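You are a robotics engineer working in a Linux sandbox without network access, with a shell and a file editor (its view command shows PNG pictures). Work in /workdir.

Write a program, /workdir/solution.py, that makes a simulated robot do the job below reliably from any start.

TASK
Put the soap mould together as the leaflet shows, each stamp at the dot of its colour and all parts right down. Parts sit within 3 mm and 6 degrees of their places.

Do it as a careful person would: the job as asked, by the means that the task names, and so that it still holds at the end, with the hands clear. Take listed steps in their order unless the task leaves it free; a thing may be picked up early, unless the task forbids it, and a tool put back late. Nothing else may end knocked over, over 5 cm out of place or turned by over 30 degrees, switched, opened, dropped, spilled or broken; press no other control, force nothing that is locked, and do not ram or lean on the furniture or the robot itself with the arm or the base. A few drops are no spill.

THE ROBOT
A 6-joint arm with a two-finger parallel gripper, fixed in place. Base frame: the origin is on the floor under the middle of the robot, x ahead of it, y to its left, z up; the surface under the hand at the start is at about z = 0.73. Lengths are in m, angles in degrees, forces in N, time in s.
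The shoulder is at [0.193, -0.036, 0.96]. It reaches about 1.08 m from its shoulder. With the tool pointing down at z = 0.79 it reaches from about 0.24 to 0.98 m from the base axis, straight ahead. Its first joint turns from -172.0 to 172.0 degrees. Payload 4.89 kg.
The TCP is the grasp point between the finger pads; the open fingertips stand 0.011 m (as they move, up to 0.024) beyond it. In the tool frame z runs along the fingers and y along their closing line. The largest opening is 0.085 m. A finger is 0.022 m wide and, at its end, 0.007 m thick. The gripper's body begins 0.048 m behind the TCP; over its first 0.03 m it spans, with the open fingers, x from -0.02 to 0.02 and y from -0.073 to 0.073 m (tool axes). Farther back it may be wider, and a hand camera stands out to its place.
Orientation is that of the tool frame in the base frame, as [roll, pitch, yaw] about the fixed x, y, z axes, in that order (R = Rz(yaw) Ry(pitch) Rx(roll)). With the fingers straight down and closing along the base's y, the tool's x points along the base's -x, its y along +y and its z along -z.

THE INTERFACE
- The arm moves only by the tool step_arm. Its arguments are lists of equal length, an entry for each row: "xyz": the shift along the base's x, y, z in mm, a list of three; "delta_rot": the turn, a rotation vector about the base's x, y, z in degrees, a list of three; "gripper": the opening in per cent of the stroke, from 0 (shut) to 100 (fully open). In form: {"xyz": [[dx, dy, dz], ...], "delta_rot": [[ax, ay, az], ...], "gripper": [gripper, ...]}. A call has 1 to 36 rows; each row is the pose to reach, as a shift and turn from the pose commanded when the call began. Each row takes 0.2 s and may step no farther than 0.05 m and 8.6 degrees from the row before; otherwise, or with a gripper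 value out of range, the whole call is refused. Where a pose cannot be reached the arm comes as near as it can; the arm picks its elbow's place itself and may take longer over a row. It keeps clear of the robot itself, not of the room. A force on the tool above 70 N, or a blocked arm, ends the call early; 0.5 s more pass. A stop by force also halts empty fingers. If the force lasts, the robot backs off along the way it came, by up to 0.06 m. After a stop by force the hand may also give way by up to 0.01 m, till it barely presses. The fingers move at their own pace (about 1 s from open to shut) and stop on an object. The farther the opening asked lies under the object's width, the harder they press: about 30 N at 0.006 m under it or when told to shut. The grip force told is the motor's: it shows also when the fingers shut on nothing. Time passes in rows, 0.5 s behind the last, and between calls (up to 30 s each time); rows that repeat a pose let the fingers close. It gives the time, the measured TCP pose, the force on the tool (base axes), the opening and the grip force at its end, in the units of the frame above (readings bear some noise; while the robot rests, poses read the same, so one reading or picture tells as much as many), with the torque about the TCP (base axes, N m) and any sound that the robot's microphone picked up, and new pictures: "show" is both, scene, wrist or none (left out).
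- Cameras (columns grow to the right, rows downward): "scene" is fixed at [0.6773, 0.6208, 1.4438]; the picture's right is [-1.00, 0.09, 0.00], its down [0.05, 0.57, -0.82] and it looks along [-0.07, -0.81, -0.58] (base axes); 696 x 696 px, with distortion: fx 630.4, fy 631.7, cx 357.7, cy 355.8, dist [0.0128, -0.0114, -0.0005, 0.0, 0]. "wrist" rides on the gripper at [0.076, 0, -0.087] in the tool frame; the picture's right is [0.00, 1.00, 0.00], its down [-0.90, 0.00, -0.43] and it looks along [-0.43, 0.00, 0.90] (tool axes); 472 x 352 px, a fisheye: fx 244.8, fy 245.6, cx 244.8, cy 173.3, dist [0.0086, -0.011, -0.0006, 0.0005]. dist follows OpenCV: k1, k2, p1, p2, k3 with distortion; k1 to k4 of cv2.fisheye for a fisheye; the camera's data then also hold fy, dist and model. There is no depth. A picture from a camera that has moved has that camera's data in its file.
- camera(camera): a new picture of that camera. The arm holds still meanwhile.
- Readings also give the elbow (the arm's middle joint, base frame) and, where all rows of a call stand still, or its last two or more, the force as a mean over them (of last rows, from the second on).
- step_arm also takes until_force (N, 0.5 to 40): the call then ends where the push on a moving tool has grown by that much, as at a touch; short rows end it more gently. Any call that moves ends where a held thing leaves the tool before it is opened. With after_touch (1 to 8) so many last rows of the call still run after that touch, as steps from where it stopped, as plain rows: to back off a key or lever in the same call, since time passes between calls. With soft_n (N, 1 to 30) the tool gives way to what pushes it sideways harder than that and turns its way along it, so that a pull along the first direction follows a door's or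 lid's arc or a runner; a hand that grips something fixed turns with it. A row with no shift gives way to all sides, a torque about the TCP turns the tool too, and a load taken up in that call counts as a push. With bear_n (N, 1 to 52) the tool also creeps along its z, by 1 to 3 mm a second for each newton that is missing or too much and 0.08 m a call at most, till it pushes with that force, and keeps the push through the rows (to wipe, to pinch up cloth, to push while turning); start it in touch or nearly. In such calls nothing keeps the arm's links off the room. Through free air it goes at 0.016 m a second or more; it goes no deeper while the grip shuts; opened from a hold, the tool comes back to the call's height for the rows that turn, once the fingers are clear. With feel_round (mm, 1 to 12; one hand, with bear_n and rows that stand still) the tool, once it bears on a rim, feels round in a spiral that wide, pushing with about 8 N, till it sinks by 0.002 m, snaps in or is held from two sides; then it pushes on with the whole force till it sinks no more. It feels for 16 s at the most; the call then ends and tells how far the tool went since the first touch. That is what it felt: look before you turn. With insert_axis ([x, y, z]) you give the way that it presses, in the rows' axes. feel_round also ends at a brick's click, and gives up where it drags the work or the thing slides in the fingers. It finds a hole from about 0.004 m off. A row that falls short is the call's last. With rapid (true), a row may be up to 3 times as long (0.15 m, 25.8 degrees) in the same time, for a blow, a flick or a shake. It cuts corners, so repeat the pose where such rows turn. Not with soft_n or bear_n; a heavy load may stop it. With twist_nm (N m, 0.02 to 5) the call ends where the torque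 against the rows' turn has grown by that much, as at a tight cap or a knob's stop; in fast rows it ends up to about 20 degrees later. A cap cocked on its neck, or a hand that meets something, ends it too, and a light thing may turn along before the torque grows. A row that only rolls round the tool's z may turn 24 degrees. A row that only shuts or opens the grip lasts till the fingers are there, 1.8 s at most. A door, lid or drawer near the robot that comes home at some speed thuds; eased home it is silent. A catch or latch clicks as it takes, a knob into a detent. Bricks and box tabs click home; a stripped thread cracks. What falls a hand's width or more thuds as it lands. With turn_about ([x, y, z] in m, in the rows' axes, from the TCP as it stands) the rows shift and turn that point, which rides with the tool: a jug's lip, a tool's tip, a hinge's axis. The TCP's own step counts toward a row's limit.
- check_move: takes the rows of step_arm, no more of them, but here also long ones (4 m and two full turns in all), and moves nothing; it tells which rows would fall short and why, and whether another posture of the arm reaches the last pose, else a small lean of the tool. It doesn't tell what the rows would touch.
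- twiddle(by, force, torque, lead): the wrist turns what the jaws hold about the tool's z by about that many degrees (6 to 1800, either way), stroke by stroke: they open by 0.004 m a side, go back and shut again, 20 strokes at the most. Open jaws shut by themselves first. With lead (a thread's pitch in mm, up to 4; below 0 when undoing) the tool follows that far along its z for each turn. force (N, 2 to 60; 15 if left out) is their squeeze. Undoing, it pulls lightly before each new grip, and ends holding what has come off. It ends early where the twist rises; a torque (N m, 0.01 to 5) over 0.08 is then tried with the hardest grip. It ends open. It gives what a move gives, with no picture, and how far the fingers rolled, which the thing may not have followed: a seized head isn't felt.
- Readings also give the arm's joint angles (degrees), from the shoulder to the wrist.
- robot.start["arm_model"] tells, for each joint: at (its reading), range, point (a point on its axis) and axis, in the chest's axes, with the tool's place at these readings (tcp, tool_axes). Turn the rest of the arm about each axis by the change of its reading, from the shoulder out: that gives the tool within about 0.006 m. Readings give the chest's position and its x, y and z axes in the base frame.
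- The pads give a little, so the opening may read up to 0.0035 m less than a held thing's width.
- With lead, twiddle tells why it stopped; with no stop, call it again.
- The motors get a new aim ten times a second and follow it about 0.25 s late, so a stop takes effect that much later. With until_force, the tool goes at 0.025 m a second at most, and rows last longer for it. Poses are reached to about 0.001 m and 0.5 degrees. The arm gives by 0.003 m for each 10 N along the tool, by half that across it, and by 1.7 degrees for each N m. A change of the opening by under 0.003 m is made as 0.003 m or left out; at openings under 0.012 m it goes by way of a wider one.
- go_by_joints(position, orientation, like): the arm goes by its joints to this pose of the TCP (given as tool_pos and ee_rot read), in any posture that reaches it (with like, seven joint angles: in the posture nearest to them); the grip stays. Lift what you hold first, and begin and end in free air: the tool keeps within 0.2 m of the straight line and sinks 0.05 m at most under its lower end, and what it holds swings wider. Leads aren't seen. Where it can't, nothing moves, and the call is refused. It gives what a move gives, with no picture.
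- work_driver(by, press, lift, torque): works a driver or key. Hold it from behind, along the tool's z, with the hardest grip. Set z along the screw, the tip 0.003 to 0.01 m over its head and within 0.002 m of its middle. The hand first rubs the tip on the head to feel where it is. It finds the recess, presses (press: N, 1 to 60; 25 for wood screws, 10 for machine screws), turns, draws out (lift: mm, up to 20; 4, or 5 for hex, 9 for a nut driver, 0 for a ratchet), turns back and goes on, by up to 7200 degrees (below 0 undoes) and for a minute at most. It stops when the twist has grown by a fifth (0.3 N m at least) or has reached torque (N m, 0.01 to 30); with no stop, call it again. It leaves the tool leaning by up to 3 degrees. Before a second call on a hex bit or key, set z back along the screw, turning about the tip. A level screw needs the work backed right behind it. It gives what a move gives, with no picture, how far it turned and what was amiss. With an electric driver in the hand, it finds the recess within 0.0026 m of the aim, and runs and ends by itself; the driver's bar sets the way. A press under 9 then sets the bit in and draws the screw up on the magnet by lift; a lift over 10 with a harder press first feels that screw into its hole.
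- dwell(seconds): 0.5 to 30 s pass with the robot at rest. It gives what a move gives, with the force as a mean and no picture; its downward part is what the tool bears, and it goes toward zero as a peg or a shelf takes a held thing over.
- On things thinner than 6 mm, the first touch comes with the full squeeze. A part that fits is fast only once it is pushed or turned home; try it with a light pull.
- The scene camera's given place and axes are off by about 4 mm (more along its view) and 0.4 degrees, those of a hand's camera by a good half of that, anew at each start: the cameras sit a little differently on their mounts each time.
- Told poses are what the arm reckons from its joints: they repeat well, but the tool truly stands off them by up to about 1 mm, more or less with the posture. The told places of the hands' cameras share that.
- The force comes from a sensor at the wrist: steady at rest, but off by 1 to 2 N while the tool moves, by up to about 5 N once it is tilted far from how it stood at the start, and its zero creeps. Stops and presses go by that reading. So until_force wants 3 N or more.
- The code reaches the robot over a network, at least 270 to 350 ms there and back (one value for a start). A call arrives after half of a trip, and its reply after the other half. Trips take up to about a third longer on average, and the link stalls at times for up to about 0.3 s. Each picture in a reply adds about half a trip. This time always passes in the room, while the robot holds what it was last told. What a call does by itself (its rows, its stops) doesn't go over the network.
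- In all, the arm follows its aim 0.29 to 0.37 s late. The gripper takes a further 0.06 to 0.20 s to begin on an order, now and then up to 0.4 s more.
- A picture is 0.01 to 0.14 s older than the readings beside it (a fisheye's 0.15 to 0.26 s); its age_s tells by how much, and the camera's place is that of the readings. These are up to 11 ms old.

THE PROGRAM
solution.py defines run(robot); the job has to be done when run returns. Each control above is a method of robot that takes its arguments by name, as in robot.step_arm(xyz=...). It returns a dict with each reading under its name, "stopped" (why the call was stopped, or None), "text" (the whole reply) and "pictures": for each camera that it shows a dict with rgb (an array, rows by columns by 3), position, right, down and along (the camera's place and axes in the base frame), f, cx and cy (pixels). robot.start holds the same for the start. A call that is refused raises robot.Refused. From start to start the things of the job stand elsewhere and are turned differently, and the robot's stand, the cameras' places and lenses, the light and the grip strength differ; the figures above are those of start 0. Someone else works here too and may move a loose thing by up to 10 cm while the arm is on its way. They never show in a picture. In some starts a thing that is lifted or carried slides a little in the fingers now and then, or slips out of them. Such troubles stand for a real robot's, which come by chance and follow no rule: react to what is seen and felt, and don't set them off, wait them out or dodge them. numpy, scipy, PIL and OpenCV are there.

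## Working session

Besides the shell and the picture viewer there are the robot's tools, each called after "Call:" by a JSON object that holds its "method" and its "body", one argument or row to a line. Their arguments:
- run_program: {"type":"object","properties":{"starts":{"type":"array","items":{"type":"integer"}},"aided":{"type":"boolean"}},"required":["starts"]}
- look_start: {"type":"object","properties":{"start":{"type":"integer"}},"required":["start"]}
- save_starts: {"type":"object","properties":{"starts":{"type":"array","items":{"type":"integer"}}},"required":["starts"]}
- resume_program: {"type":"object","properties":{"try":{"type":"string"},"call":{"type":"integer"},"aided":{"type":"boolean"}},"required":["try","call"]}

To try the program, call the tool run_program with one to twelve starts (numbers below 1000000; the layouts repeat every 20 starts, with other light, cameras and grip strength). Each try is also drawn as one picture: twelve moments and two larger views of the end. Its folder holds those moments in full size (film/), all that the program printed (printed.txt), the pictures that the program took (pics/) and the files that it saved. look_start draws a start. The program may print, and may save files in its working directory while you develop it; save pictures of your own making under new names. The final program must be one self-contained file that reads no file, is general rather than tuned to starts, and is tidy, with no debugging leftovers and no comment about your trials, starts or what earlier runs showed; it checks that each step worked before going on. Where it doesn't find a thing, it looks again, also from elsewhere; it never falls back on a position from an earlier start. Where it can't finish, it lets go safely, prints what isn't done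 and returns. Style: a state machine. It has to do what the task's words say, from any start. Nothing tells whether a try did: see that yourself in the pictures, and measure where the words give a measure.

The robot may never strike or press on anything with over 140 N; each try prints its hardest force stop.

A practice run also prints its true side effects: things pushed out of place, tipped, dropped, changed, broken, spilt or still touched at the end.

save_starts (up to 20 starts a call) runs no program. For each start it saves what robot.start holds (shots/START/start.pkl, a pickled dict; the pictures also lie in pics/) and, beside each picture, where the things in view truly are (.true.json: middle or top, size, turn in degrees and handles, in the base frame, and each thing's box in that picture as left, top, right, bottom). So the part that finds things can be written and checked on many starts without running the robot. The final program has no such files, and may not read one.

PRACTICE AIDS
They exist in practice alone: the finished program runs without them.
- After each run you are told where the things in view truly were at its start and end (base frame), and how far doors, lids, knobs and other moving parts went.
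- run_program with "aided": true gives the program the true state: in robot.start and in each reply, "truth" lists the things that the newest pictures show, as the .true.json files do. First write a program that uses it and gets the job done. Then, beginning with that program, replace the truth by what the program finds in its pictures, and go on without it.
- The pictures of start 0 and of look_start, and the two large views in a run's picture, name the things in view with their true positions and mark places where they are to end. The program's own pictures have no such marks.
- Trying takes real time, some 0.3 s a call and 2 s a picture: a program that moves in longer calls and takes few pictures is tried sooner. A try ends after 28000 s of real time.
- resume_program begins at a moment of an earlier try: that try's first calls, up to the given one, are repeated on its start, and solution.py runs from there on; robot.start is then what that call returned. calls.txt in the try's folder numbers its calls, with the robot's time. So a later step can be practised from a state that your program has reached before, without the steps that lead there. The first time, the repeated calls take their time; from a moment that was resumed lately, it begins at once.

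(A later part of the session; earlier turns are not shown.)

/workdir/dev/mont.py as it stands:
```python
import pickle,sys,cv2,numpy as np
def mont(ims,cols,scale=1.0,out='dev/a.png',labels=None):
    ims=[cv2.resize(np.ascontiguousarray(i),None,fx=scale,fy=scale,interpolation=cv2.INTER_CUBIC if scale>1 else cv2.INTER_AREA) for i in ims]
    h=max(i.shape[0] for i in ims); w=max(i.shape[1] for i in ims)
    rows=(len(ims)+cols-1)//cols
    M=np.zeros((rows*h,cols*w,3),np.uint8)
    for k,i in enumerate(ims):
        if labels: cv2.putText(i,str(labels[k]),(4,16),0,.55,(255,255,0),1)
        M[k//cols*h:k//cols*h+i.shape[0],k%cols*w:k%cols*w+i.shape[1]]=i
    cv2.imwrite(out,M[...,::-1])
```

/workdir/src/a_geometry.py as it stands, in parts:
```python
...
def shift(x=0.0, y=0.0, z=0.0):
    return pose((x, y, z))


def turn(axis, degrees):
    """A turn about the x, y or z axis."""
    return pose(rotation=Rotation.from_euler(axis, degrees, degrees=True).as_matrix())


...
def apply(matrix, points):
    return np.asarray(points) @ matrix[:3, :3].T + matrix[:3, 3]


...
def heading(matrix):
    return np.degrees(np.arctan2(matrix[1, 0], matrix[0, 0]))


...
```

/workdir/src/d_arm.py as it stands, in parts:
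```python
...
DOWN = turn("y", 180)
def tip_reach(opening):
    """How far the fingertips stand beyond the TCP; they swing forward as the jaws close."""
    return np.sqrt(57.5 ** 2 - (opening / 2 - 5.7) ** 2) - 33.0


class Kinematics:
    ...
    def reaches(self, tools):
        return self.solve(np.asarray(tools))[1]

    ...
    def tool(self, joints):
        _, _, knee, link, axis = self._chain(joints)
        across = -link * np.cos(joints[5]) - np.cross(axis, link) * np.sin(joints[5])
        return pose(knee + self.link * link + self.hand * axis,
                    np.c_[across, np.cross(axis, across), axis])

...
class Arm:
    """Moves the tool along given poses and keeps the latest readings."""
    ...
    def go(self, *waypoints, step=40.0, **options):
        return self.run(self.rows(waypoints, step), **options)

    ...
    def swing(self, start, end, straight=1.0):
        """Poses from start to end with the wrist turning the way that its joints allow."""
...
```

Call:
{"method": "run_program", "body": {
  "starts": [0],
  "aided": true
}}

```text
start 0: the program ran to its end; ended at 386 s after 168 calls; force stops 0; side effects: none; picture: runs/004_start0/film.png
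truly, at the start (base frame, m): soap mould bed middle [0.536, -0.333, 0.741], turned -133.0 degrees; purple soap stamp middle [0.205, -0.549, 0.749], turned -25.0 degrees; green soap stamp middle [0.285, -0.34, 0.747], turned -65.0 degrees; yellow soap stamp middle [0.296, -0.458, 0.749], turned -45.0 degrees; pink soap stamp middle [0.147, -0.457, 0.749], turned -150.0 degrees; long mould wall middle [0.86, -0.007, 0.761], turned 102.0 degrees; short mould wall middle [0.676, -0.116, 0.762], turned -25.0 degrees; brass yoke middle [0.506, -0.147, 0.746], turned 177.0 degrees; long mould wall middle [0.746, -0.066, 0.764], turned -41.0 degrees; short mould wall middle [0.732, -0.341, 0.75], turned -85.0 degrees; brass yoke middle [0.823, -0.217, 0.752], turned 0.0 degrees; white divider middle [0.368, -0.502, 0.77], turned -135.0 degrees; white divider middle [0.322, -0.548, 0.77], turned -135.0 degrees; white divider middle [0.276, -0.594, 0.77], turned -135.0 degrees; red locking pin middle [0.436, -0.547, 0.777], turned -135.0 degrees; red locking pin middle [0.398, -0.585, 0.777], turned -135.0 degrees
truly, at the end (base frame, m): soap mould bed middle [0.536, -0.333, 0.741], turned -133.0 degrees; purple soap stamp middle [0.205, -0.549, 0.749], turned -25.0 degrees; green soap stamp middle [0.286, -0.34, 0.747], turned -65.0 degrees; yellow soap stamp middle [0.296, -0.458, 0.749], turned -45.0 degrees; pink soap stamp middle [0.147, -0.457, 0.749], turned -150.0 degrees; long mould wall middle [0.86, -0.007, 0.761], turned 102.0 degrees; short mould wall middle [0.676, -0.116, 0.762], turned -25.0 degrees; brass yoke middle [0.506, -0.144, 0.746], turned 177.0 degrees; long mould wall middle [0.746, -0.067, 0.764], turned -41.0 degrees; short mould wall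 middle [0.729, -0.341, 0.75], turned -85.0 degrees; brass yoke middle [0.823, -0.217, 0.752], turned 0.0 degrees; white divider middle [0.369, -0.502, 0.777], turned -135.0 degrees; white divider middle [0.322, -0.548, 0.77], turned -135.0 degrees; white divider middle [0.276, -0.594, 0.77], turned -135.0 degrees; red locking pin middle [0.321, -0.662, 0.777], turned -135.0 degrees; wall board middle [0.723, -0.092, 0.742], turned -131.0 degrees
truly, parts that move: airer winch crank turns from 0 (shut) to 1440 (open) degrees: 0 at the start, 0 to 0 on the way, 0 at the end
es on the row's line, as far along as the tool got 12.7
   hold 28.5 [-0.1  0.9  2.1]
jaws 54 54.300000000000004 17.6
54 20.100000000000023 [ 0.  -0.1  1.5] stopped in row 7: the force on the tool changed by as much as was asked; the commanded pose now lies on the row's line, as far along as the tool got 20.9
   hold 20.100000000000023 [0.  0.2 0.6]
jaws 12 11.5 26.0
12 24.100000000000023 [0.2 0.1 0.8] stopped in row 9: the force on the tool changed by as much as was asked; the commanded pose now lies on the row's line, as far along as the tool got 29.8
   hold 24.100000000000023 [0.  0.3 0.5]
[0, 0, 0, 0, 0, 0] [ 0.27  0.02  0.3  -0.1   0.   -0.1 ] [-0.1 -0.3 -0.1]
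[0.2, 0, 0, 0, 0, 0] [ 0.07  0.02  0.3  -0.1   0.   -0.1 ] [ 0.  -0.5  0.1]
[0.2, 0, 0, 0, 0, 0] [-0.13  0.02  0.3  -0.1   0.   -0.1 ] [ 0.1 -0.6  0.2]
[0.2, 0, 0, 0, 0, 0] [-0.33  0.02  0.3  -0.1   0.   -0.1 ] [-0.1 -0.4  0.2]
[-0.2, 0, 0, 0, 0, 0] [-0.13  0.02  0.3  -0.1   0.   -0.1 ] [-0.3 -0.3  0.1]
[-0.2, 0, 0, 0, 0, 0] [ 0.07  0.02  0.3  -0.1   0.   -0.1 ] [-0.3 -0.4 -0.1]
[0, 0.3, 0, 0, 0, 0] [ 0.07 -0.28  0.3  -0.1   0.   -0.1 ] [-0.1 -0.3 -0.2]
[0, -0.3, 0, 0, 0, 0] [ 0.07  0.02  0.3  -0.1   0.   -0.1 ] [-0.1 -0.5  0.1]
[0, 0, 0, 0, 0, 0.1] [ 0.07  0.02  0.3  -0.1  -0.    0.3 ] [ 0.1 -0.2  0.2]
[0, 0, 0, 0, 0, 0.1] [ 0.07  0.02  0.3  -0.1  -0.    0.2 ] [-0.3 -0.2  0.1]
[0, 0, 0, 0, 0, -0.1] [ 0.07  0.02  0.3  -0.1  -0.    0.3 ] [-0.4 -0.2 -0.2]
[0, 0, 0, 0, 0, -0.1] [ 0.07  0.02  0.3  -0.1  -0.    0.4 ] [-0.3 -0.4  0.1]
[0, 0, -5, 0, 0, 0] [ 0.07  0.12 -0.1  -0.1  -0.    0.4 ] [-0.2 -0.3  0.2]
[0, 0, 5, 0, 0, 0] [ 0.17  0.42  0.2  -0.2  -0.    0.4 ] [ 0.  -0.2  0.3]
[0, 0, 0, 0, 0, 0] [ 0.17  0.42  0.1  -0.1  -0.    0.4 ] [-0.1  0.   0.5]
[0, 0, -5, 0, 0, 0] [ 0.27  0.12 -0.1  -0.1  -0.    0.4 ] [-0.3  0.1  0.1]
yellow down None
yellow 54.0 29.8 [ 0.  -0.1  0.4] 66.3
weight [ 0.2  0.  -0.1] 45.900000000000006
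no reach 45 0
no reach 45 90
divider down None
divider 3.9 26.3 [ 0.  -0.6  0.7] 118.8
weight [ 0.1  0.3 -1.1] 3.9
no reach 45 0
no reach 45 90
pin down None
pin 10.1 0.0 [ 0.  -0.6  0.1] 175.2
weight [-0.6  0.3 -0.3] 10.1
no reach 45 0
no reach 45 90
short down None
short 12.0 21.5 [-0.2 -0.1  0.2] 240.5
weight [-0.1 -0.1 -0.2] 12.0
no reach 45 0
no reach 45 90
long down None
long 16.0 21.5 [-0.8 -0.3  0.5] 292.5
weight [ 0.   0.  -1.7] 16.0
no reach 45 0
no reach 45 90
yoke down None
yoke 12.0 24.5 [-0.2 -0.6  0.5] 344.0
weight [-0.2  0.3 -1.7] 12.0
no reach 45 0
no reach 45 90
```

```bash
cd /workdir; head -c 1500 runs/004_start0/printed.txt; python3 -c "
import sys; sys.path.insert(0,'dev')
from mont import *
L=pickle.load(open('runs/004_start0/log.pkl','rb'))
print([(i,l[0]) for i,l in enumerate(L)])
W=[l for l in L if 'wrist' in l[1]['pictures']]
mont([l[1]['pictures']['wrist']['rgb'][:,60:420] for l in W],4,1.1,labels=[l[0] for l in W])
S=[l for l in L if 'scene' in l[1]['pictures']]
mont([l[1]['pictures']['scene']['rgb'][130:530,150:550] for l in S],3,1.3,out='dev/b.png',labels=[l[0] for l in S])
"
```

```text
{'base': array([ 59.9,  -0.2, 960.1]), 'upper': np.float64(424.9757033805727), 'fore': np.float64(391.95986340255877), 'offset': np.float64(134.02905), 'link': np.float64(99.94099999999997), 'hand': np.float64(242.07832999999997), 'limits': array([[-2.9 ,  2.9 ],
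       [-1.59,  1.88],
       [ 0.24,  2.79],
       [-1.08,  4.69],
       [ 0.44,  2.71],
       [-2.98,  2.98]])}
[-105.28   -6.47  110.11  103.62   89.9  -105.18] [-105.3, -6.4, 0.0, 110.1, 103.6, 89.9, -105.2] (np.float64(1.0001537055332753e-10), np.float64(0.0))
jaws 85 85.1 9.9
85 28.100000000000023 [-0.6  1.1  1.7] stopped in row 4: the force on the tool changed by as much as was asked; the commanded pose now lies on the row's line, as far along as the tool got 12.7
   hold 28.5 [-0.1  0.9  2.1]
jaws 54 54.300000000000004 17.6
54 20.100000000000023 [ 0.  -0.1  1.5] stopped in row 7: the force on the tool changed by as much as was asked; the commanded pose now lies on the row's line, as far along as the tool got 20.9
   hold 20.100000000000023 [0.  0.2 0.6]
jaws 12 11.5 26.0
12 24.100000000000023 [0.2 0.1 0.8] stopped in row 9: the force on the tool changed by as much as was asked; the commanded pose now lies on the row's line, as far along as the tool got 29.8
   hold 24.100000000000023 [0.  0.3 0.5]
[0, 0, 0, 0, 0, 0] [ 0.27  0.02  0.3  -0.1   0.   -0.1 ] [-0.1 -0.3 -0.1]
[0.2, 0, 0, 0, 0, 0] [ 0.07  0.02  0.3  -0.1   0.   -0.1 ] [ 0.  -0.5  0.1]
[0.2, 0, 0, 0, 0, 0] [-0.13  0.02  0.3  -0.1   0.   -0.1 ] [ 0[(0, 'yellow pre'), (1, 'yellow held'), (2, 'yellow'), (3, 'divider pre'), (4, 'divider held'), (5, 'divider'), (6, 'pin pre'), (7, 'pin held'), (8, 'pin'), (9, 'short pre'), (10, 'short held'), (11, 'short'), (12, 'long pre'), (13, 'long held'), (14, 'long'), (15, 'yoke pre'), (16, 'yoke held'), (17, 'yoke')]
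```

View /workdir/dev/a.png

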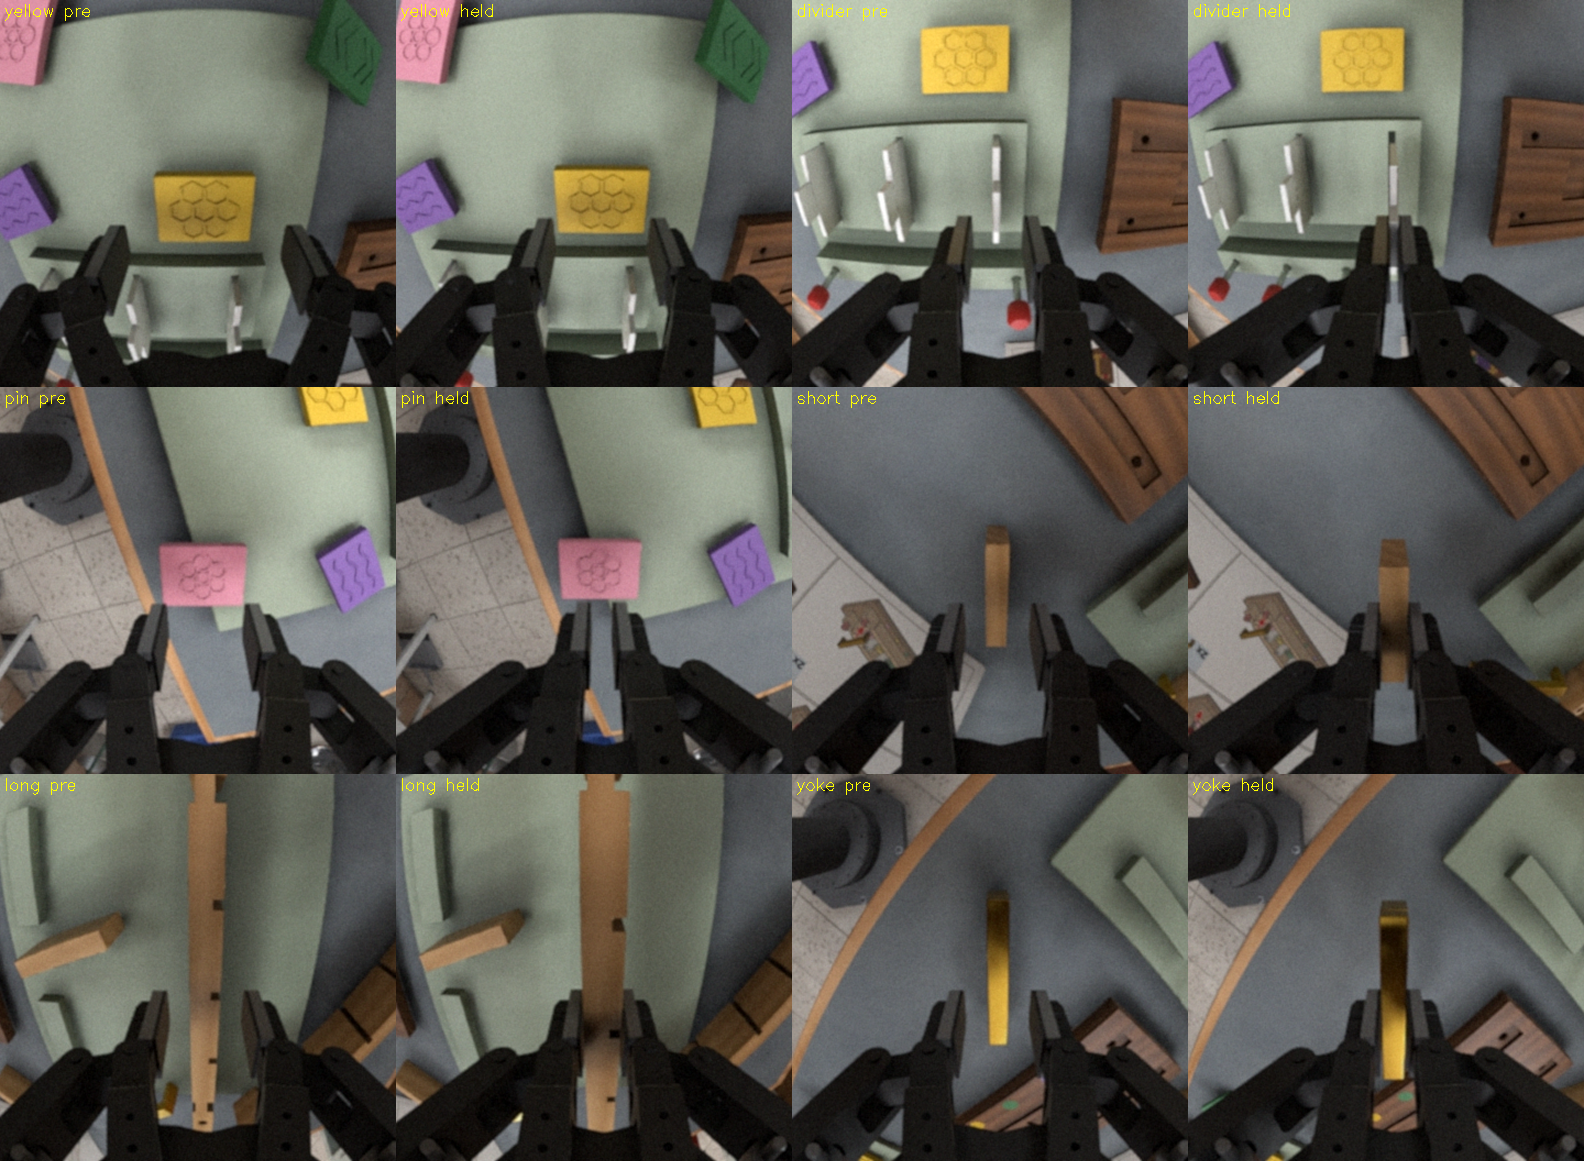

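View /workdir/dev/b.png

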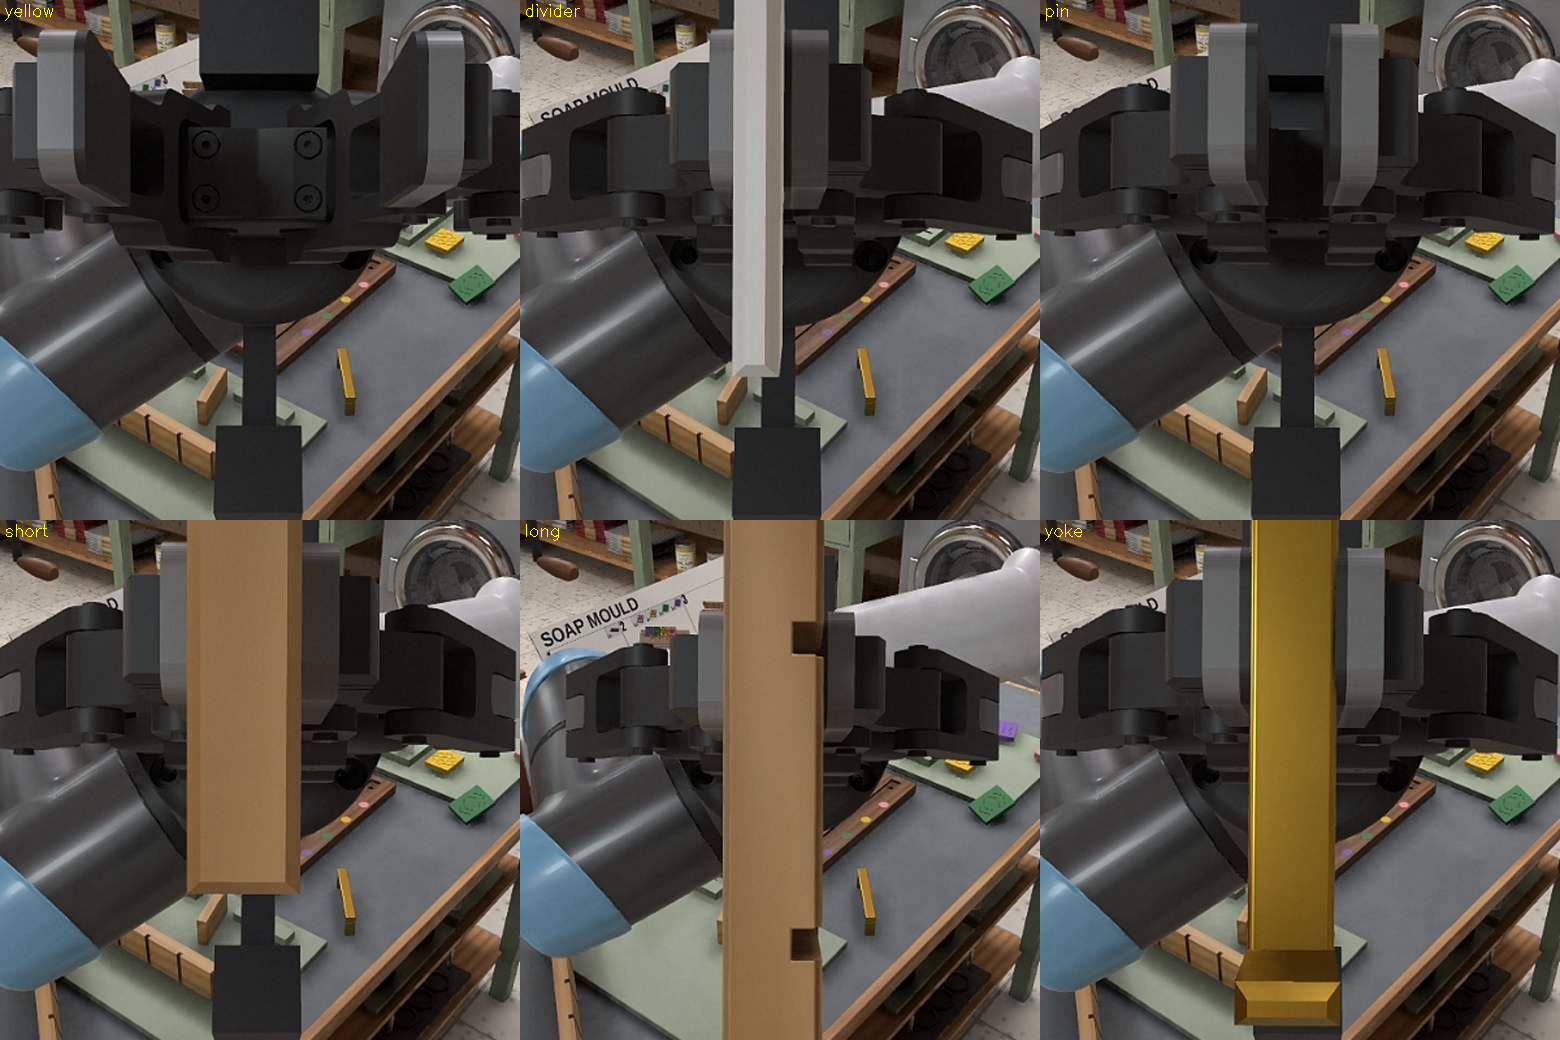

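```bash
cd /workdir
python3 -c "
import sys; sys.path.insert(0,'dev')
from mont import *
import json
ims=[]
for s in (4,10,13,3,16,19):
    p=pickle.load(open(f'shots/{s}/start.pkl','rb'))['pictures']['scene']
    u=np.array([1,1,0])/2**.5; v=np.array([1,-1,0])/2**.5
    U,Vv=np.meshgrid(np.arange(-.6,1.1,.0025),np.arange(.25,1.25,.0025))
    P=U[...,None]*u+Vv[...,None]*v+[0,0,.73]-p['position']
    x=P@p['right']/(P@p['along']); y=P@p['down']/(P@p['along']); r2=x*x+y*y; d=1+p['dist'][0]*r2+p['dist'][1]*r2*r2
    im=cv2.remap(p['rgb'],(p['f']*x*d+p['cx']).astype('f'),(p['fy']*y*d+p['cy']).astype('f'),1)
    im[20::40,::8]=255; im[::8,::40]=255
    cv2.circle(im,(int((.0424+.6)/.0025),int((.0424-.25)/.0025)),int(.92/.0025),(255,0,0),1)
    ims.append(im)
mont(ims,2,1.1,labels=(4,10,13,3,16,19))
"
```

```text
(no output)
```

View /workdir/dev/a.png

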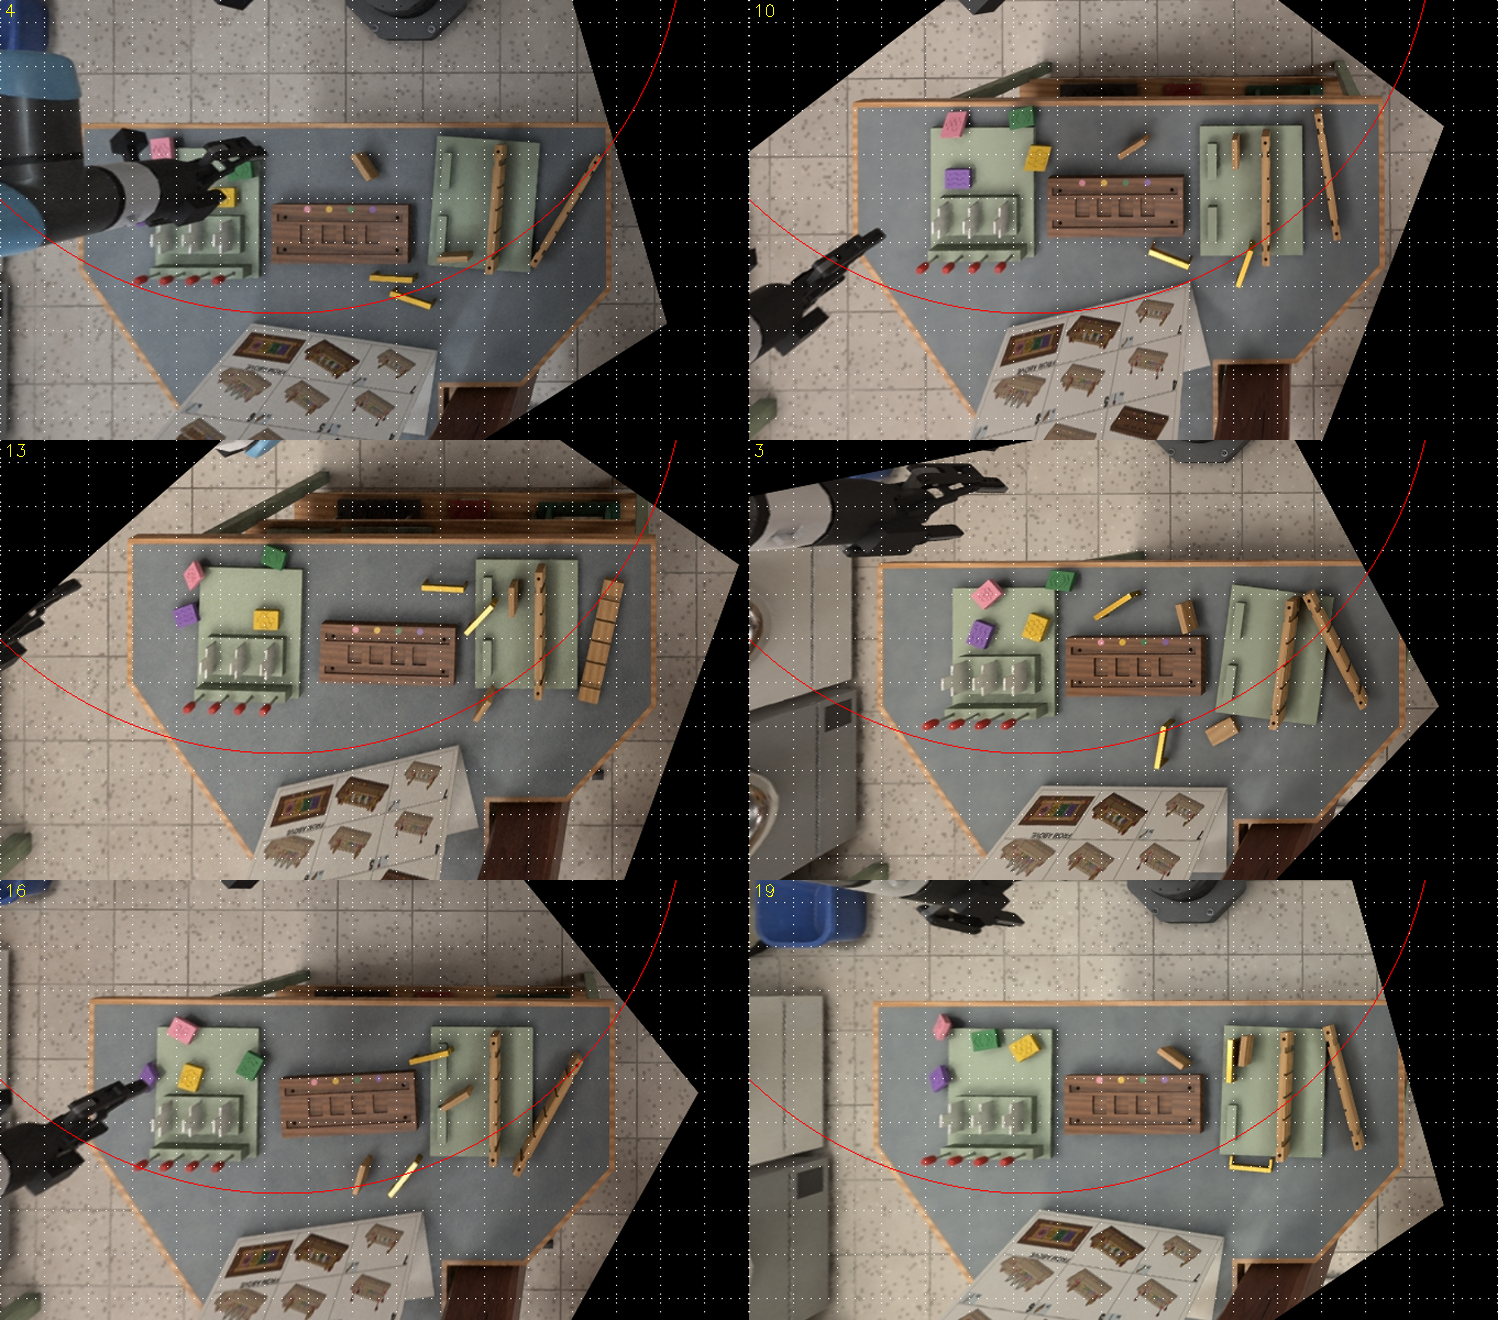

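```bash
cd /workdir && cat src/a_geometry.py src/d_arm.py > solution.py; cat >> solution.py <<'EOF'
import pickle
def run(robot):
    a=Arm(robot); log=[]
    T0=robot.start['truth']
    def shot(tag):
        o=robot.camera(camera='wrist'); log.append((tag,o,a.tool.copy(),a.opening)); return o
    def P(t): return shift(*(np.array(t['centre'])*1000))@turn('z',t['yaw'])
    def travel(T):
        z=max(a.aim[2,3],T[2,3])
        if not a.go(*a.swing(a.aim,T,0.8)): print('travel stop',a.reply['stopped'])
    def vp(c,dist,yaw,tilt=0):
        return shift(*c)@turn('z',yaw)@turn('y',-tilt)@DOWN@turn('y',-11)@shift(0,0,-dist)@turn('y',11)@shift(-76,0,87)
    def look(tag,c,dist,yaw,tilt=0,zmin=850):
        for t in range(tilt,60,5):
            T=vp(c,dist,yaw,t)
            while T[2,3]<zmin: dist+=5; T=vp(c,dist,yaw,t)
            if a.model.reaches(T): travel(T); shot(tag); return
        print('no view',tag)
    B=P(T0[0])@shift(0,0,11); h=heading(B)
    for x,yaw in ((-60,90),(-70,0),(60,-90),(70,180)):
        look('cal',apply(B,(x,0,0)),190,h+yaw)
    for x,y in ((450,-110),(450,110),(225,110),(225,-110),(0,-110),(0,110),(-225,110),(-225,-110),(-450,-110),(-450,110)):
        look('survey',apply(B,(x,y,-22)),300,h+90)
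    T1=log[-1][1]['truth']
    names=[t for t in T1 if 'wall' in t['name'] and 'mould' in t['name'] or 'yoke' in t['name']]
    names.sort(key=lambda t:-t['centre'][0]-t['centre'][1])
    st=[t for t in log[5][1]['truth'] if 'stamp' in t['name']]; st.sort(key=lambda t:-t['tilt'])
    names+=st[:2]+[t for t in log[5][1]['truth'] if 'red' in t['name']][:1]+[t for t in log[5][1]['truth'] if 'divider' in t['name']][:1]
    for t in names:
        c=P(t)[:3,3]; rad=np.degrees(np.arctan2(c[1],c[0]-60)); side=apply(turn('z',rad),(0,1,0))
        for s in (-70,70): look(t['name'],c+side*s,170,rad,0,835)
    pickle.dump((robot.start,log),open('log.pkl','wb'))
EOF
```

```text
(no output)
```

Call:
{"method": "run_program", "body": {
  "starts": [6,9,13,15,18,17,3,12],
  "aided": true
}}

```text
start 6: the program ran to its end; ended at 108 s after 69 calls; force stops 0; side effects: none; picture: runs/005_start6/film.png
truly, at the start (base frame, m): soap mould bed middle [0.721, -0.321, 0.741], turned -140.0 degrees; purple soap stamp middle [0.436, -0.623, 0.746], turned 80.0 degrees; green soap stamp middle [0.458, -0.408, 0.749], turned -45.0 degrees; yellow soap stamp middle [0.508, -0.458, 0.749], turned -45.0 degrees; pink soap stamp middle [0.311, -0.483, 0.744], turned 33.0 degrees; long mould wall middle [1.05, 0.01, 0.745], turned 116.0 degrees; short mould wall middle [1.006, -0.263, 0.736], turned 16.0 degrees; brass yoke middle [0.922, -0.205, 0.752], turned -45.0 degrees; long mould wall middle [0.957, -0.069, 0.764], turned -51.0 degrees; short mould wall middle [0.907, -0.142, 0.762], turned 22.0 degrees; brass yoke middle [0.895, -0.366, 0.746], turned 126.0 degrees; white divider middle [0.58, -0.502, 0.77], turned -135.0 degrees; white divider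 middle [0.534, -0.548, 0.77], turned -135.0 degrees; white divider middle [0.488, -0.594, 0.77], turned -135.0 degrees; red locking pin middle [0.648, -0.547, 0.777], turned -135.0 degrees; red locking pin middle [0.61, -0.585, 0.777], turned -135.0 degrees
truly, at the end (base frame, m): soap mould bed middle [0.721, -0.321, 0.741], turned -140.0 degrees; purple soap stamp middle [0.436, -0.623, 0.746], turned 80.0 degrees; green soap stamp middle [0.458, -0.408, 0.749], turned -45.0 degrees; yellow soap stamp middle [0.508, -0.458, 0.749], turned -45.0 degrees; pink soap stamp middle [0.311, -0.483, 0.744], turned 33.0 degrees; long mould wall middle [1.05, 0.01, 0.745], turned 116.0 degrees; short mould wall middle [1.006, -0.263, 0.736], turned 16.0 degrees; brass yoke middle [0.922, -0.205, 0.752], turned -45.0 degrees; long mould wall middle [0.957, -0.069, 0.764], turned -51.0 degrees; short mould wall middle [0.907, -0.142, 0.762], turned 22.0 degrees; brass yoke middle [0.895, -0.366, 0.746], turned 126.0 degrees; white divider middle [0.58, -0.502, 0.77], turned -135.0 degrees; white divider middle [0.534, -0.548, 0.77], turned -135.0 degrees; white divider middle [0.488, -0.594, 0.77], turned -135.0 degrees; red locking pin middle [0.648, -0.547, 0.777], turned -135.0 degrees; red locking pin middle [0.61, -0.585, 0.777], turned -135.0 degrees

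start 9: the program ran to its end; ended at 108 s after 66 calls; force stops 0; side effects: none; picture: runs/005_start9/film.png
truly, at the start (base frame, m): soap mould bed middle [0.703, -0.357, 0.741], turned -133.0 degrees; purple soap stamp middle [0.408, -0.537, 0.749], turned -146.0 degrees; green soap stamp middle [0.422, -0.443, 0.749], turned -45.0 degrees; yellow soap stamp middle [0.521, -0.452, 0.749], turned -140.0 degrees; pink soap stamp middle [0.315, -0.555, 0.749], turned -102.0 degrees; long mould wall middle [1.025, -0.057, 0.752], turned -46.0 degrees; short mould wall middle [0.849, -0.107, 0.762], turned 38.0 degrees; brass yoke middle [0.645, -0.229, 0.746], turned 34.0 degrees; long mould wall middle [0.916, -0.103, 0.764], turned -45.0 degrees; short mould wall middle [0.855, -0.384, 0.75], turned 42.0 degrees; brass yoke middle [0.936, -0.311, 0.736], turned 61.0 degrees; white divider middle [0.544, -0.537, 0.77], turned -135.0 degrees; white divider middle [0.499, -0.583, 0.77], turned -135.0 degrees; white divider middle [0.453, -0.629, 0.77], turned -135.0 degrees; red locking pin middle [0.612, -0.583, 0.777], turned -135.0 degrees; red locking pin middle [0.574, -0.621, 0.777], turned -135.0 degrees
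truly, at the end (base frame, m): soap mould bed middle [0.703, -0.357, 0.741], turned -133.0 degrees; purple soap stamp middle [0.408, -0.537, 0.749], turned -146.0 degrees; green soap stamp middle [0.422, -0.443, 0.749], turned -45.0 degrees; yellow soap stamp middle [0.521, -0.452, 0.749], turned -140.0 degrees; pink soap stamp middle [0.315, -0.555, 0.749], turned -102.0 degrees; long mould wall middle [1.025, -0.057, 0.752], turned -46.0 degrees; brass yoke middle [0.645, -0.229, 0.746], turned 34.0 degrees; long mould wall middle [0.916, -0.103, 0.764], turned -45.0 degrees; short mould wall middle [0.855, -0.384, 0.75], turned 42.0 degrees; brass yoke middle [0.936, -0.311, 0.736], turned 61.0 degrees; white divider middle [0.544, -0.537, 0.77], turned -135.0 degrees; white divider middle [0.499, -0.583, 0.77], turned -135.0 degrees; white divider middle [0.453, -0.629, 0.77], turned -135.0 degrees; red locking pin middle [0.612, -0.583, 0.777], turned -135.0 degrees; red locking pin middle [0.574, -0.621, 0.777], turned -135.0 degrees; red locking pin middle [0.536, -0.659, 0.777], turned -135.0 degrees
no view cal

start 13: the program ran to its end; ended at 106 s after 66 calls; force stops 0; side effects: none; picture: runs/005_start13/film.png
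truly, at the start (base frame, m): soap mould bed middle [0.715, -0.304, 0.741], turned -137.0 degrees; purple soap stamp middle [0.334, -0.566, 0.74], turned -25.0 degrees; green soap stamp middle [0.382, -0.335, 0.74], turned 119.0 degrees; yellow soap stamp middle [0.469, -0.438, 0.749], turned -47.0 degrees; pink soap stamp middle [0.284, -0.486, 0.746], turned -5.0 degrees; long mould wall middle [1.032, 0.051, 0.738], turned 122.0 degrees; short mould wall middle [0.821, -0.009, 0.762], turned -135.0 degrees; brass yoke middle [0.801, -0.094, 0.752], turned 3.0 degrees; long mould wall middle [0.913, -0.017, 0.764], turned -45.0 degrees; short mould wall middle [0.942, -0.223, 0.757], turned -167.0 degrees; brass yoke middle [0.697, -0.107, 0.746], turned 132.0 degrees; white divider middle [0.54, -0.484, 0.77], turned -137.0 degrees; white divider middle [0.492, -0.528, 0.77], turned -137.0 degrees; white divider middle [0.445, -0.573, 0.77], turned -137.0 degrees; red locking pin middle [0.606, -0.531, 0.777], turned -137.0 degrees; red locking pin middle [0.567, -0.568, 0.777], turned -137.0 degrees
truly, at the end (base frame, m): soap mould bed middle [0.715, -0.304, 0.741], turned -137.0 degrees; purple soap stamp middle [0.334, -0.566, 0.74], turned -25.0 degrees; green soap stamp middle [0.382, -0.335, 0.74], turned 119.0 degrees; yellow soap stamp middle [0.469, -0.438, 0.749], turned -47.0 degrees; pink soap stamp middle [0.284, -0.486, 0.746], turned -5.0 degrees; long mould wall middle [1.032, 0.051, 0.738], turned 122.0 degrees; short mould wall middle [0.821, -0.009, 0.762], turned -135.0 degrees; brass yoke middle [0.801, -0.094, 0.752], turned 3.0 degrees; long mould wall middle [0.913, -0.017, 0.764], turned -45.0 degrees; short mould wall middle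 [0.942, -0.223, 0.757], turned -167.0 degrees; brass yoke middle [0.697, -0.107, 0.746], turned 132.0 degrees; white divider middle [0.54, -0.484, 0.77], turned -137.0 degrees; white divider middle [0.492, -0.528, 0.77], turned -137.0 degrees; white divider middle [0.445, -0.573, 0.77], turned -137.0 degrees; red locking pin middle [0.606, -0.531, 0.777], turned -137.0 degrees; red locking pin middle [0.567, -0.568, 0.777], turned -137.0 degrees
no view cal

start 15: the program ran to its end; ended at 103 s after 66 calls; force stops 0; side effects: none; picture: runs/005_start15/film.png
truly, at the start (base frame, m): soap mould bed middle [0.691, -0.362, 0.741], turned -140.0 degrees; purple soap stamp middle [0.326, -0.594, 0.743], turned -122.0 degrees; green soap stamp middle [0.396, -0.433, 0.749], turned -81.0 degrees; yellow soap stamp middle [0.472, -0.494, 0.749], turned -45.0 degrees; pink soap stamp middle [0.359, -0.507, 0.749], turned -45.0 degrees; long mould wall middle [0.986, -0.009, 0.761], turned 173.0 degrees; short mould wall middle [0.732, -0.183, 0.736], turned 176.0 degrees; brass yoke middle [0.964, -0.291, 0.746], turned 121.0 degrees; long mould wall middle [0.916, -0.103, 0.764], turned -45.0 degrees; short mould wall middle [0.896, -0.213, 0.762], turned -120.0 degrees; brass yoke middle [0.893, -0.394, 0.746], turned -9.0 degrees; white divider middle [0.544, -0.537, 0.77], turned -135.0 degrees; white divider middle [0.499, -0.583, 0.77], turned -135.0 degrees; white divider middle [0.453, -0.629, 0.77], turned -135.0 degrees; red locking pin middle [0.612, -0.583, 0.777], turned -135.0 degrees; red locking pin middle [0.574, -0.621, 0.777], turned -135.0 degrees
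truly, at the end (base frame, m): soap mould bed middle [0.691, -0.362, 0.741], turned -140.0 degrees; purple soap stamp middle [0.326, -0.594, 0.743], turned -122.0 degrees; green soap stamp middle [0.396, -0.433, 0.749], turned -81.0 degrees; yellow soap stamp middle [0.472, -0.494, 0.749], turned -45.0 degrees; pink soap stamp middle [0.359, -0.507, 0.749], turned -45.0 degrees; long mould wall middle [0.986, -0.009, 0.761], turned 173.0 degrees; short mould wall middle [0.732, -0.183, 0.736], turned 176.0 degrees; brass yoke middle [0.964, -0.291, 0.746], turned 121.0 degrees; long mould wall middle [0.916, -0.103, 0.764], turned -45.0 degrees; short mould wall middle [0.896, -0.213, 0.762], turned -120.0 degrees; brass yoke middle [0.893, -0.394, 0.746], turned -9.0 degrees; white divider middle [0.544, -0.537, 0.77], turned -135.0 degrees; white divider middle [0.499, -0.583, 0.77], turned -135.0 degrees; white divider middle [0.453, -0.629, 0.77], turned -135.0 degrees; red locking pin middle [0.612, -0.583, 0.777], turned -135.0 degrees; red locking pin middle [0.574, -0.621, 0.777], turned -135.0 degrees
no view cal

start 18: the program ran to its end; ended at 106 s after 66 calls; force stops 0; side effects: none; picture: runs/005_start18/film.png
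truly, at the start (base frame, m): soap mould bed middle [0.764, -0.375, 0.741], turned -135.0 degrees; purple soap stamp middle [0.433, -0.666, 0.737], turned 95.0 degrees; green soap stamp middle [0.433, -0.465, 0.749], turned -72.0 degrees; yellow soap stamp middle [0.502, -0.525, 0.749], turned 151.0 degrees; pink soap stamp middle [0.404, -0.564, 0.749], turned 162.0 degrees; long mould wall middle [1.073, 0.015, 0.76], turned -87.0 degrees; short mould wall middle [0.891, -0.072, 0.762], turned 42.0 degrees; brass yoke middle [0.898, -0.152, 0.758], turned 52.0 degrees; long mould wall middle [0.986, -0.103, 0.764], turned -45.0 degrees; short mould wall middle [1.056, -0.266, 0.75], turned -59.0 degrees; brass yoke middle [0.788, -0.169, 0.752], turned 166.0 degrees; white divider middle [0.615, -0.537, 0.77], turned -135.0 degrees; white divider middle [0.569, -0.583, 0.77], turned -135.0 degrees; white divider middle [0.523, -0.629, 0.77], turned -135.0 degrees; red locking pin middle [0.683, -0.583, 0.777], turned -135.0 degrees; red locking pin middle [0.645, -0.621, 0.777], turned -135.0 degrees
truly, at the end (base frame, m): soap mould bed middle [0.764, -0.375, 0.741], turned -135.0 degrees; purple soap stamp middle [0.433, -0.666, 0.737], turned 95.0 degrees; green soap stamp middle [0.433, -0.465, 0.749], turned -72.0 degrees; yellow soap stamp middle [0.502, -0.525, 0.749], turned 151.0 degrees; pink soap stamp middle [0.404, -0.564, 0.749], turned 162.0 degrees; long mould wall middle [1.073, 0.015, 0.76], turned -87.0 degrees; short mould wall middle [0.891, -0.072, 0.762], turned 42.0 degrees; brass yoke middle [0.898, -0.152, 0.758], turned 52.0 degrees; long mould wall middle [0.986, -0.103, 0.764], turned -45.0 degrees; short mould wall middle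 [1.056, -0.266, 0.75], turned -59.0 degrees; brass yoke middle [0.788, -0.169, 0.752], turned 166.0 degrees; white divider middle [0.615, -0.537, 0.77], turned -135.0 degrees; white divider middle [0.569, -0.583, 0.77], turned -135.0 degrees; white divider middle [0.523, -0.629, 0.77], turned -135.0 degrees; red locking pin middle [0.683, -0.583, 0.777], turned -135.0 degrees; red locking pin middle [0.645, -0.621, 0.777], turned -135.0 degrees
no view cal

start 17: the program ran to its end; ended at 103 s after 66 calls; force stops 0; side effects: none; picture: runs/005_start17/film.png
truly, at the start (base frame, m): soap mould bed middle [0.57, -0.379, 0.741], turned -143.0 degrees; purple soap stamp middle [0.219, -0.631, 0.743], turned -152.0 degrees; green soap stamp middle [0.258, -0.441, 0.749], turned 133.0 degrees; yellow soap stamp middle [0.331, -0.493, 0.749], turned -45.0 degrees; pink soap stamp middle [0.163, -0.561, 0.746], turned -156.0 degrees; long mould wall middle [0.824, -0.083, 0.764], turned 137.0 degrees; short mould wall middle [0.713, -0.157, 0.762], turned 153.0 degrees; brass yoke middle [0.64, -0.121, 0.758], turned -136.0 degrees; long mould wall middle [0.775, -0.088, 0.764], turned -46.0 degrees; short mould wall middle [0.712, -0.269, 0.736], turned -128.0 degrees; brass yoke middle [0.761, -0.391, 0.746], turned 82.0 degrees; white divider middle [0.403, -0.537, 0.77], turned -135.0 degrees; white divider middle [0.357, -0.583, 0.77], turned -135.0 degrees; white divider middle [0.311, -0.629, 0.77], turned -135.0 degrees; red locking pin middle [0.471, -0.582, 0.777], turned -135.0 degrees; red locking pin middle [0.433, -0.621, 0.777], turned -135.0 degrees
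truly, at the end (base frame, m): soap mould bed middle [0.57, -0.379, 0.741], turned -143.0 degrees; purple soap stamp middle [0.219, -0.631, 0.743], turned -152.0 degrees; green soap stamp middle [0.258, -0.441, 0.749], turned 133.0 degrees; yellow soap stamp middle [0.331, -0.493, 0.749], turned -45.0 degrees; pink soap stamp middle [0.163, -0.561, 0.746], turned -156.0 degrees; long mould wall middle [0.824, -0.083, 0.764], turned 137.0 degrees; short mould wall middle [0.713, -0.157, 0.762], turned 153.0 degrees; brass yoke middle [0.64, -0.121, 0.758], turned -136.0 degrees; long mould wall middle [0.775, -0.088, 0.764], turned -46.0 degrees; short mould wall middle [0.712, -0.269, 0.736], turned -128.0 degrees; brass yoke middle [0.761, -0.391, 0.746], turned 82.0 degrees; white divider middle [0.403, -0.537, 0.77], turned -135.0 degrees; white divider middle [0.357, -0.583, 0.77], turned -135.0 degrees; white divider middle [0.311, -0.629, 0.77], turned -135.0 degrees; red locking pin middle [0.471, -0.582, 0.777], turned -135.0 degrees; red locking pin middle [0.433, -0.621, 0.777], turned -135.0 degrees
no view cal

start 3: the program ran to its end; ended at 110 s after 66 calls; force stops 0; side effects: none; picture: runs/005_start3/film.png
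truly, at the start (base frame, m): soap mould bed middle [0.736, -0.325, 0.741], turned -135.0 degrees; purple soap stamp middle [0.444, -0.512, 0.749], turned 23.0 degrees; green soap stamp middle [0.482, -0.31, 0.74], turned -52.0 degrees; yellow soap stamp middle [0.521, -0.414, 0.749], turned 25.0 degrees; pink soap stamp middle [0.392, -0.438, 0.749], turned -3.0 degrees; long mould wall middle [1.026, 0.026, 0.762], turned -20.0 degrees; short mould wall middle [0.741, -0.162, 0.75], turned -120.0 degrees; brass yoke middle [0.612, -0.256, 0.746], turned 168.0 degrees; long mould wall middle [0.966, -0.071, 0.764], turned -53.0 degrees; short mould wall middle [0.976, -0.297, 0.736], turned 28.0 degrees; brass yoke middle [0.905, -0.401, 0.746], turned 35.0 degrees; white divider middle [0.58, -0.502, 0.77], turned -135.0 degrees; white divider middle [0.534, -0.548, 0.77], turned -135.0 degrees; white divider middle [0.488, -0.594, 0.77], turned -135.0 degrees; red locking pin middle [0.648, -0.547, 0.777], turned -135.0 degrees; red locking pin middle [0.61, -0.585, 0.777], turned -135.0 degrees
truly, at the end (base frame, m): soap mould bed middle [0.736, -0.325, 0.741], turned -135.0 degrees; purple soap stamp middle [0.444, -0.512, 0.749], turned 23.0 degrees; green soap stamp middle [0.482, -0.31, 0.74], turned -52.0 degrees; yellow soap stamp middle [0.521, -0.414, 0.749], turned 25.0 degrees; pink soap stamp middle [0.392, -0.438, 0.749], turned -3.0 degrees; long mould wall middle [1.026, 0.026, 0.762], turned -20.0 degrees; short mould wall middle [0.741, -0.162, 0.75], turned -120.0 degrees; brass yoke middle [0.612, -0.256, 0.746], turned 168.0 degrees; long mould wall middle [0.966, -0.071, 0.764], turned -53.0 degrees; short mould wall middle [0.976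, -0.297, 0.736], turned 28.0 degrees; brass yoke middle [0.905, -0.401, 0.746], turned 35.0 degrees; white divider middle [0.58, -0.502, 0.77], turned -135.0 degrees; white divider middle [0.534, -0.548, 0.77], turned -135.0 degrees; white divider middle [0.488, -0.594, 0.77], turned -135.0 degrees; red locking pin middle [0.648, -0.547, 0.777], turned -135.0 degrees; red locking pin middle [0.61, -0.585, 0.777], turned -135.0 degrees
no view cal

start 12: the program ran to its end; ended at 112 s after 66 calls; force stops 0; side effects: none; picture: runs/005_start12/film.png
truly, at the start (base frame, m): soap mould bed middle [0.68, -0.486, 0.741], turned -137.0 degrees; purple soap stamp middle [0.339, -0.619, 0.749], turned -70.0 degrees; green soap stamp middle [0.379, -0.497, 0.747], turned 45.0 degrees; yellow soap stamp middle [0.465, -0.575, 0.749], turned 134.0 degrees; pink soap stamp middle [0.27, -0.581, 0.74], turned 115.0 degrees; long mould wall middle [1.015, -0.138, 0.745], turned 117.0 degrees; short mould wall middle [0.872, -0.289, 0.762], turned -65.0 degrees; brass yoke middle [0.79, -0.225, 0.758], turned -157.0 degrees; long mould wall middle [0.899, -0.213, 0.764], turned -45.0 degrees; short mould wall middle [0.828, -0.385, 0.742], turned -135.0 degrees; brass yoke middle [0.683, -0.254, 0.746], turned 50.0 degrees; white divider middle [0.509, -0.643, 0.77], turned -135.0 degrees; white divider middle [0.463, -0.689, 0.77], turned -135.0 degrees; white divider middle [0.417, -0.735, 0.77], turned -135.0 degrees; red locking pin middle [0.577, -0.688, 0.777], turned -135.0 degrees; red locking pin middle [0.539, -0.727, 0.777], turned -135.0 degrees
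truly, at the end (base frame, m): soap mould bed middle [0.68, -0.486, 0.741], turned -137.0 degrees; purple soap stamp middle [0.339, -0.619, 0.749], turned -70.0 degrees; green soap stamp middle [0.379, -0.497, 0.747], turned 45.0 degrees; yellow soap stamp middle [0.465, -0.575, 0.749], turned 134.0 degrees; pink soap stamp middle [0.27, -0.581, 0.74], turned 115.0 degrees; brass yoke middle [0.79, -0.225, 0.758], turned -157.0 degrees; short mould wall middle [0.828, -0.385, 0.742], turned -135.0 degrees; brass yoke middle [0.683, -0.254, 0.746], turned 50.0 degrees; white divider middle [0.509, -0.643, 0.77], turned -135.0 degrees; white divider middle [0.463, -0.689, 0.77], turned -135.0 degrees; white divider middle [0.417, -0.735, 0.77], turned -135.0 degrees; red locking pin middle [0.577, -0.688, 0.777], turned -135.0 degrees; red locking pin middle [0.539, -0.727, 0.777], turned -135.0 degrees; red locking pin middle [0.501, -0.765, 0.777], turned -135.0 degrees; red locking pin middle [0.463, -0.803, 0.777], turned -135.0 degrees; stamp board middle [0.432, -0.657, 0.748], turned -135.0 degrees
no view cal
```

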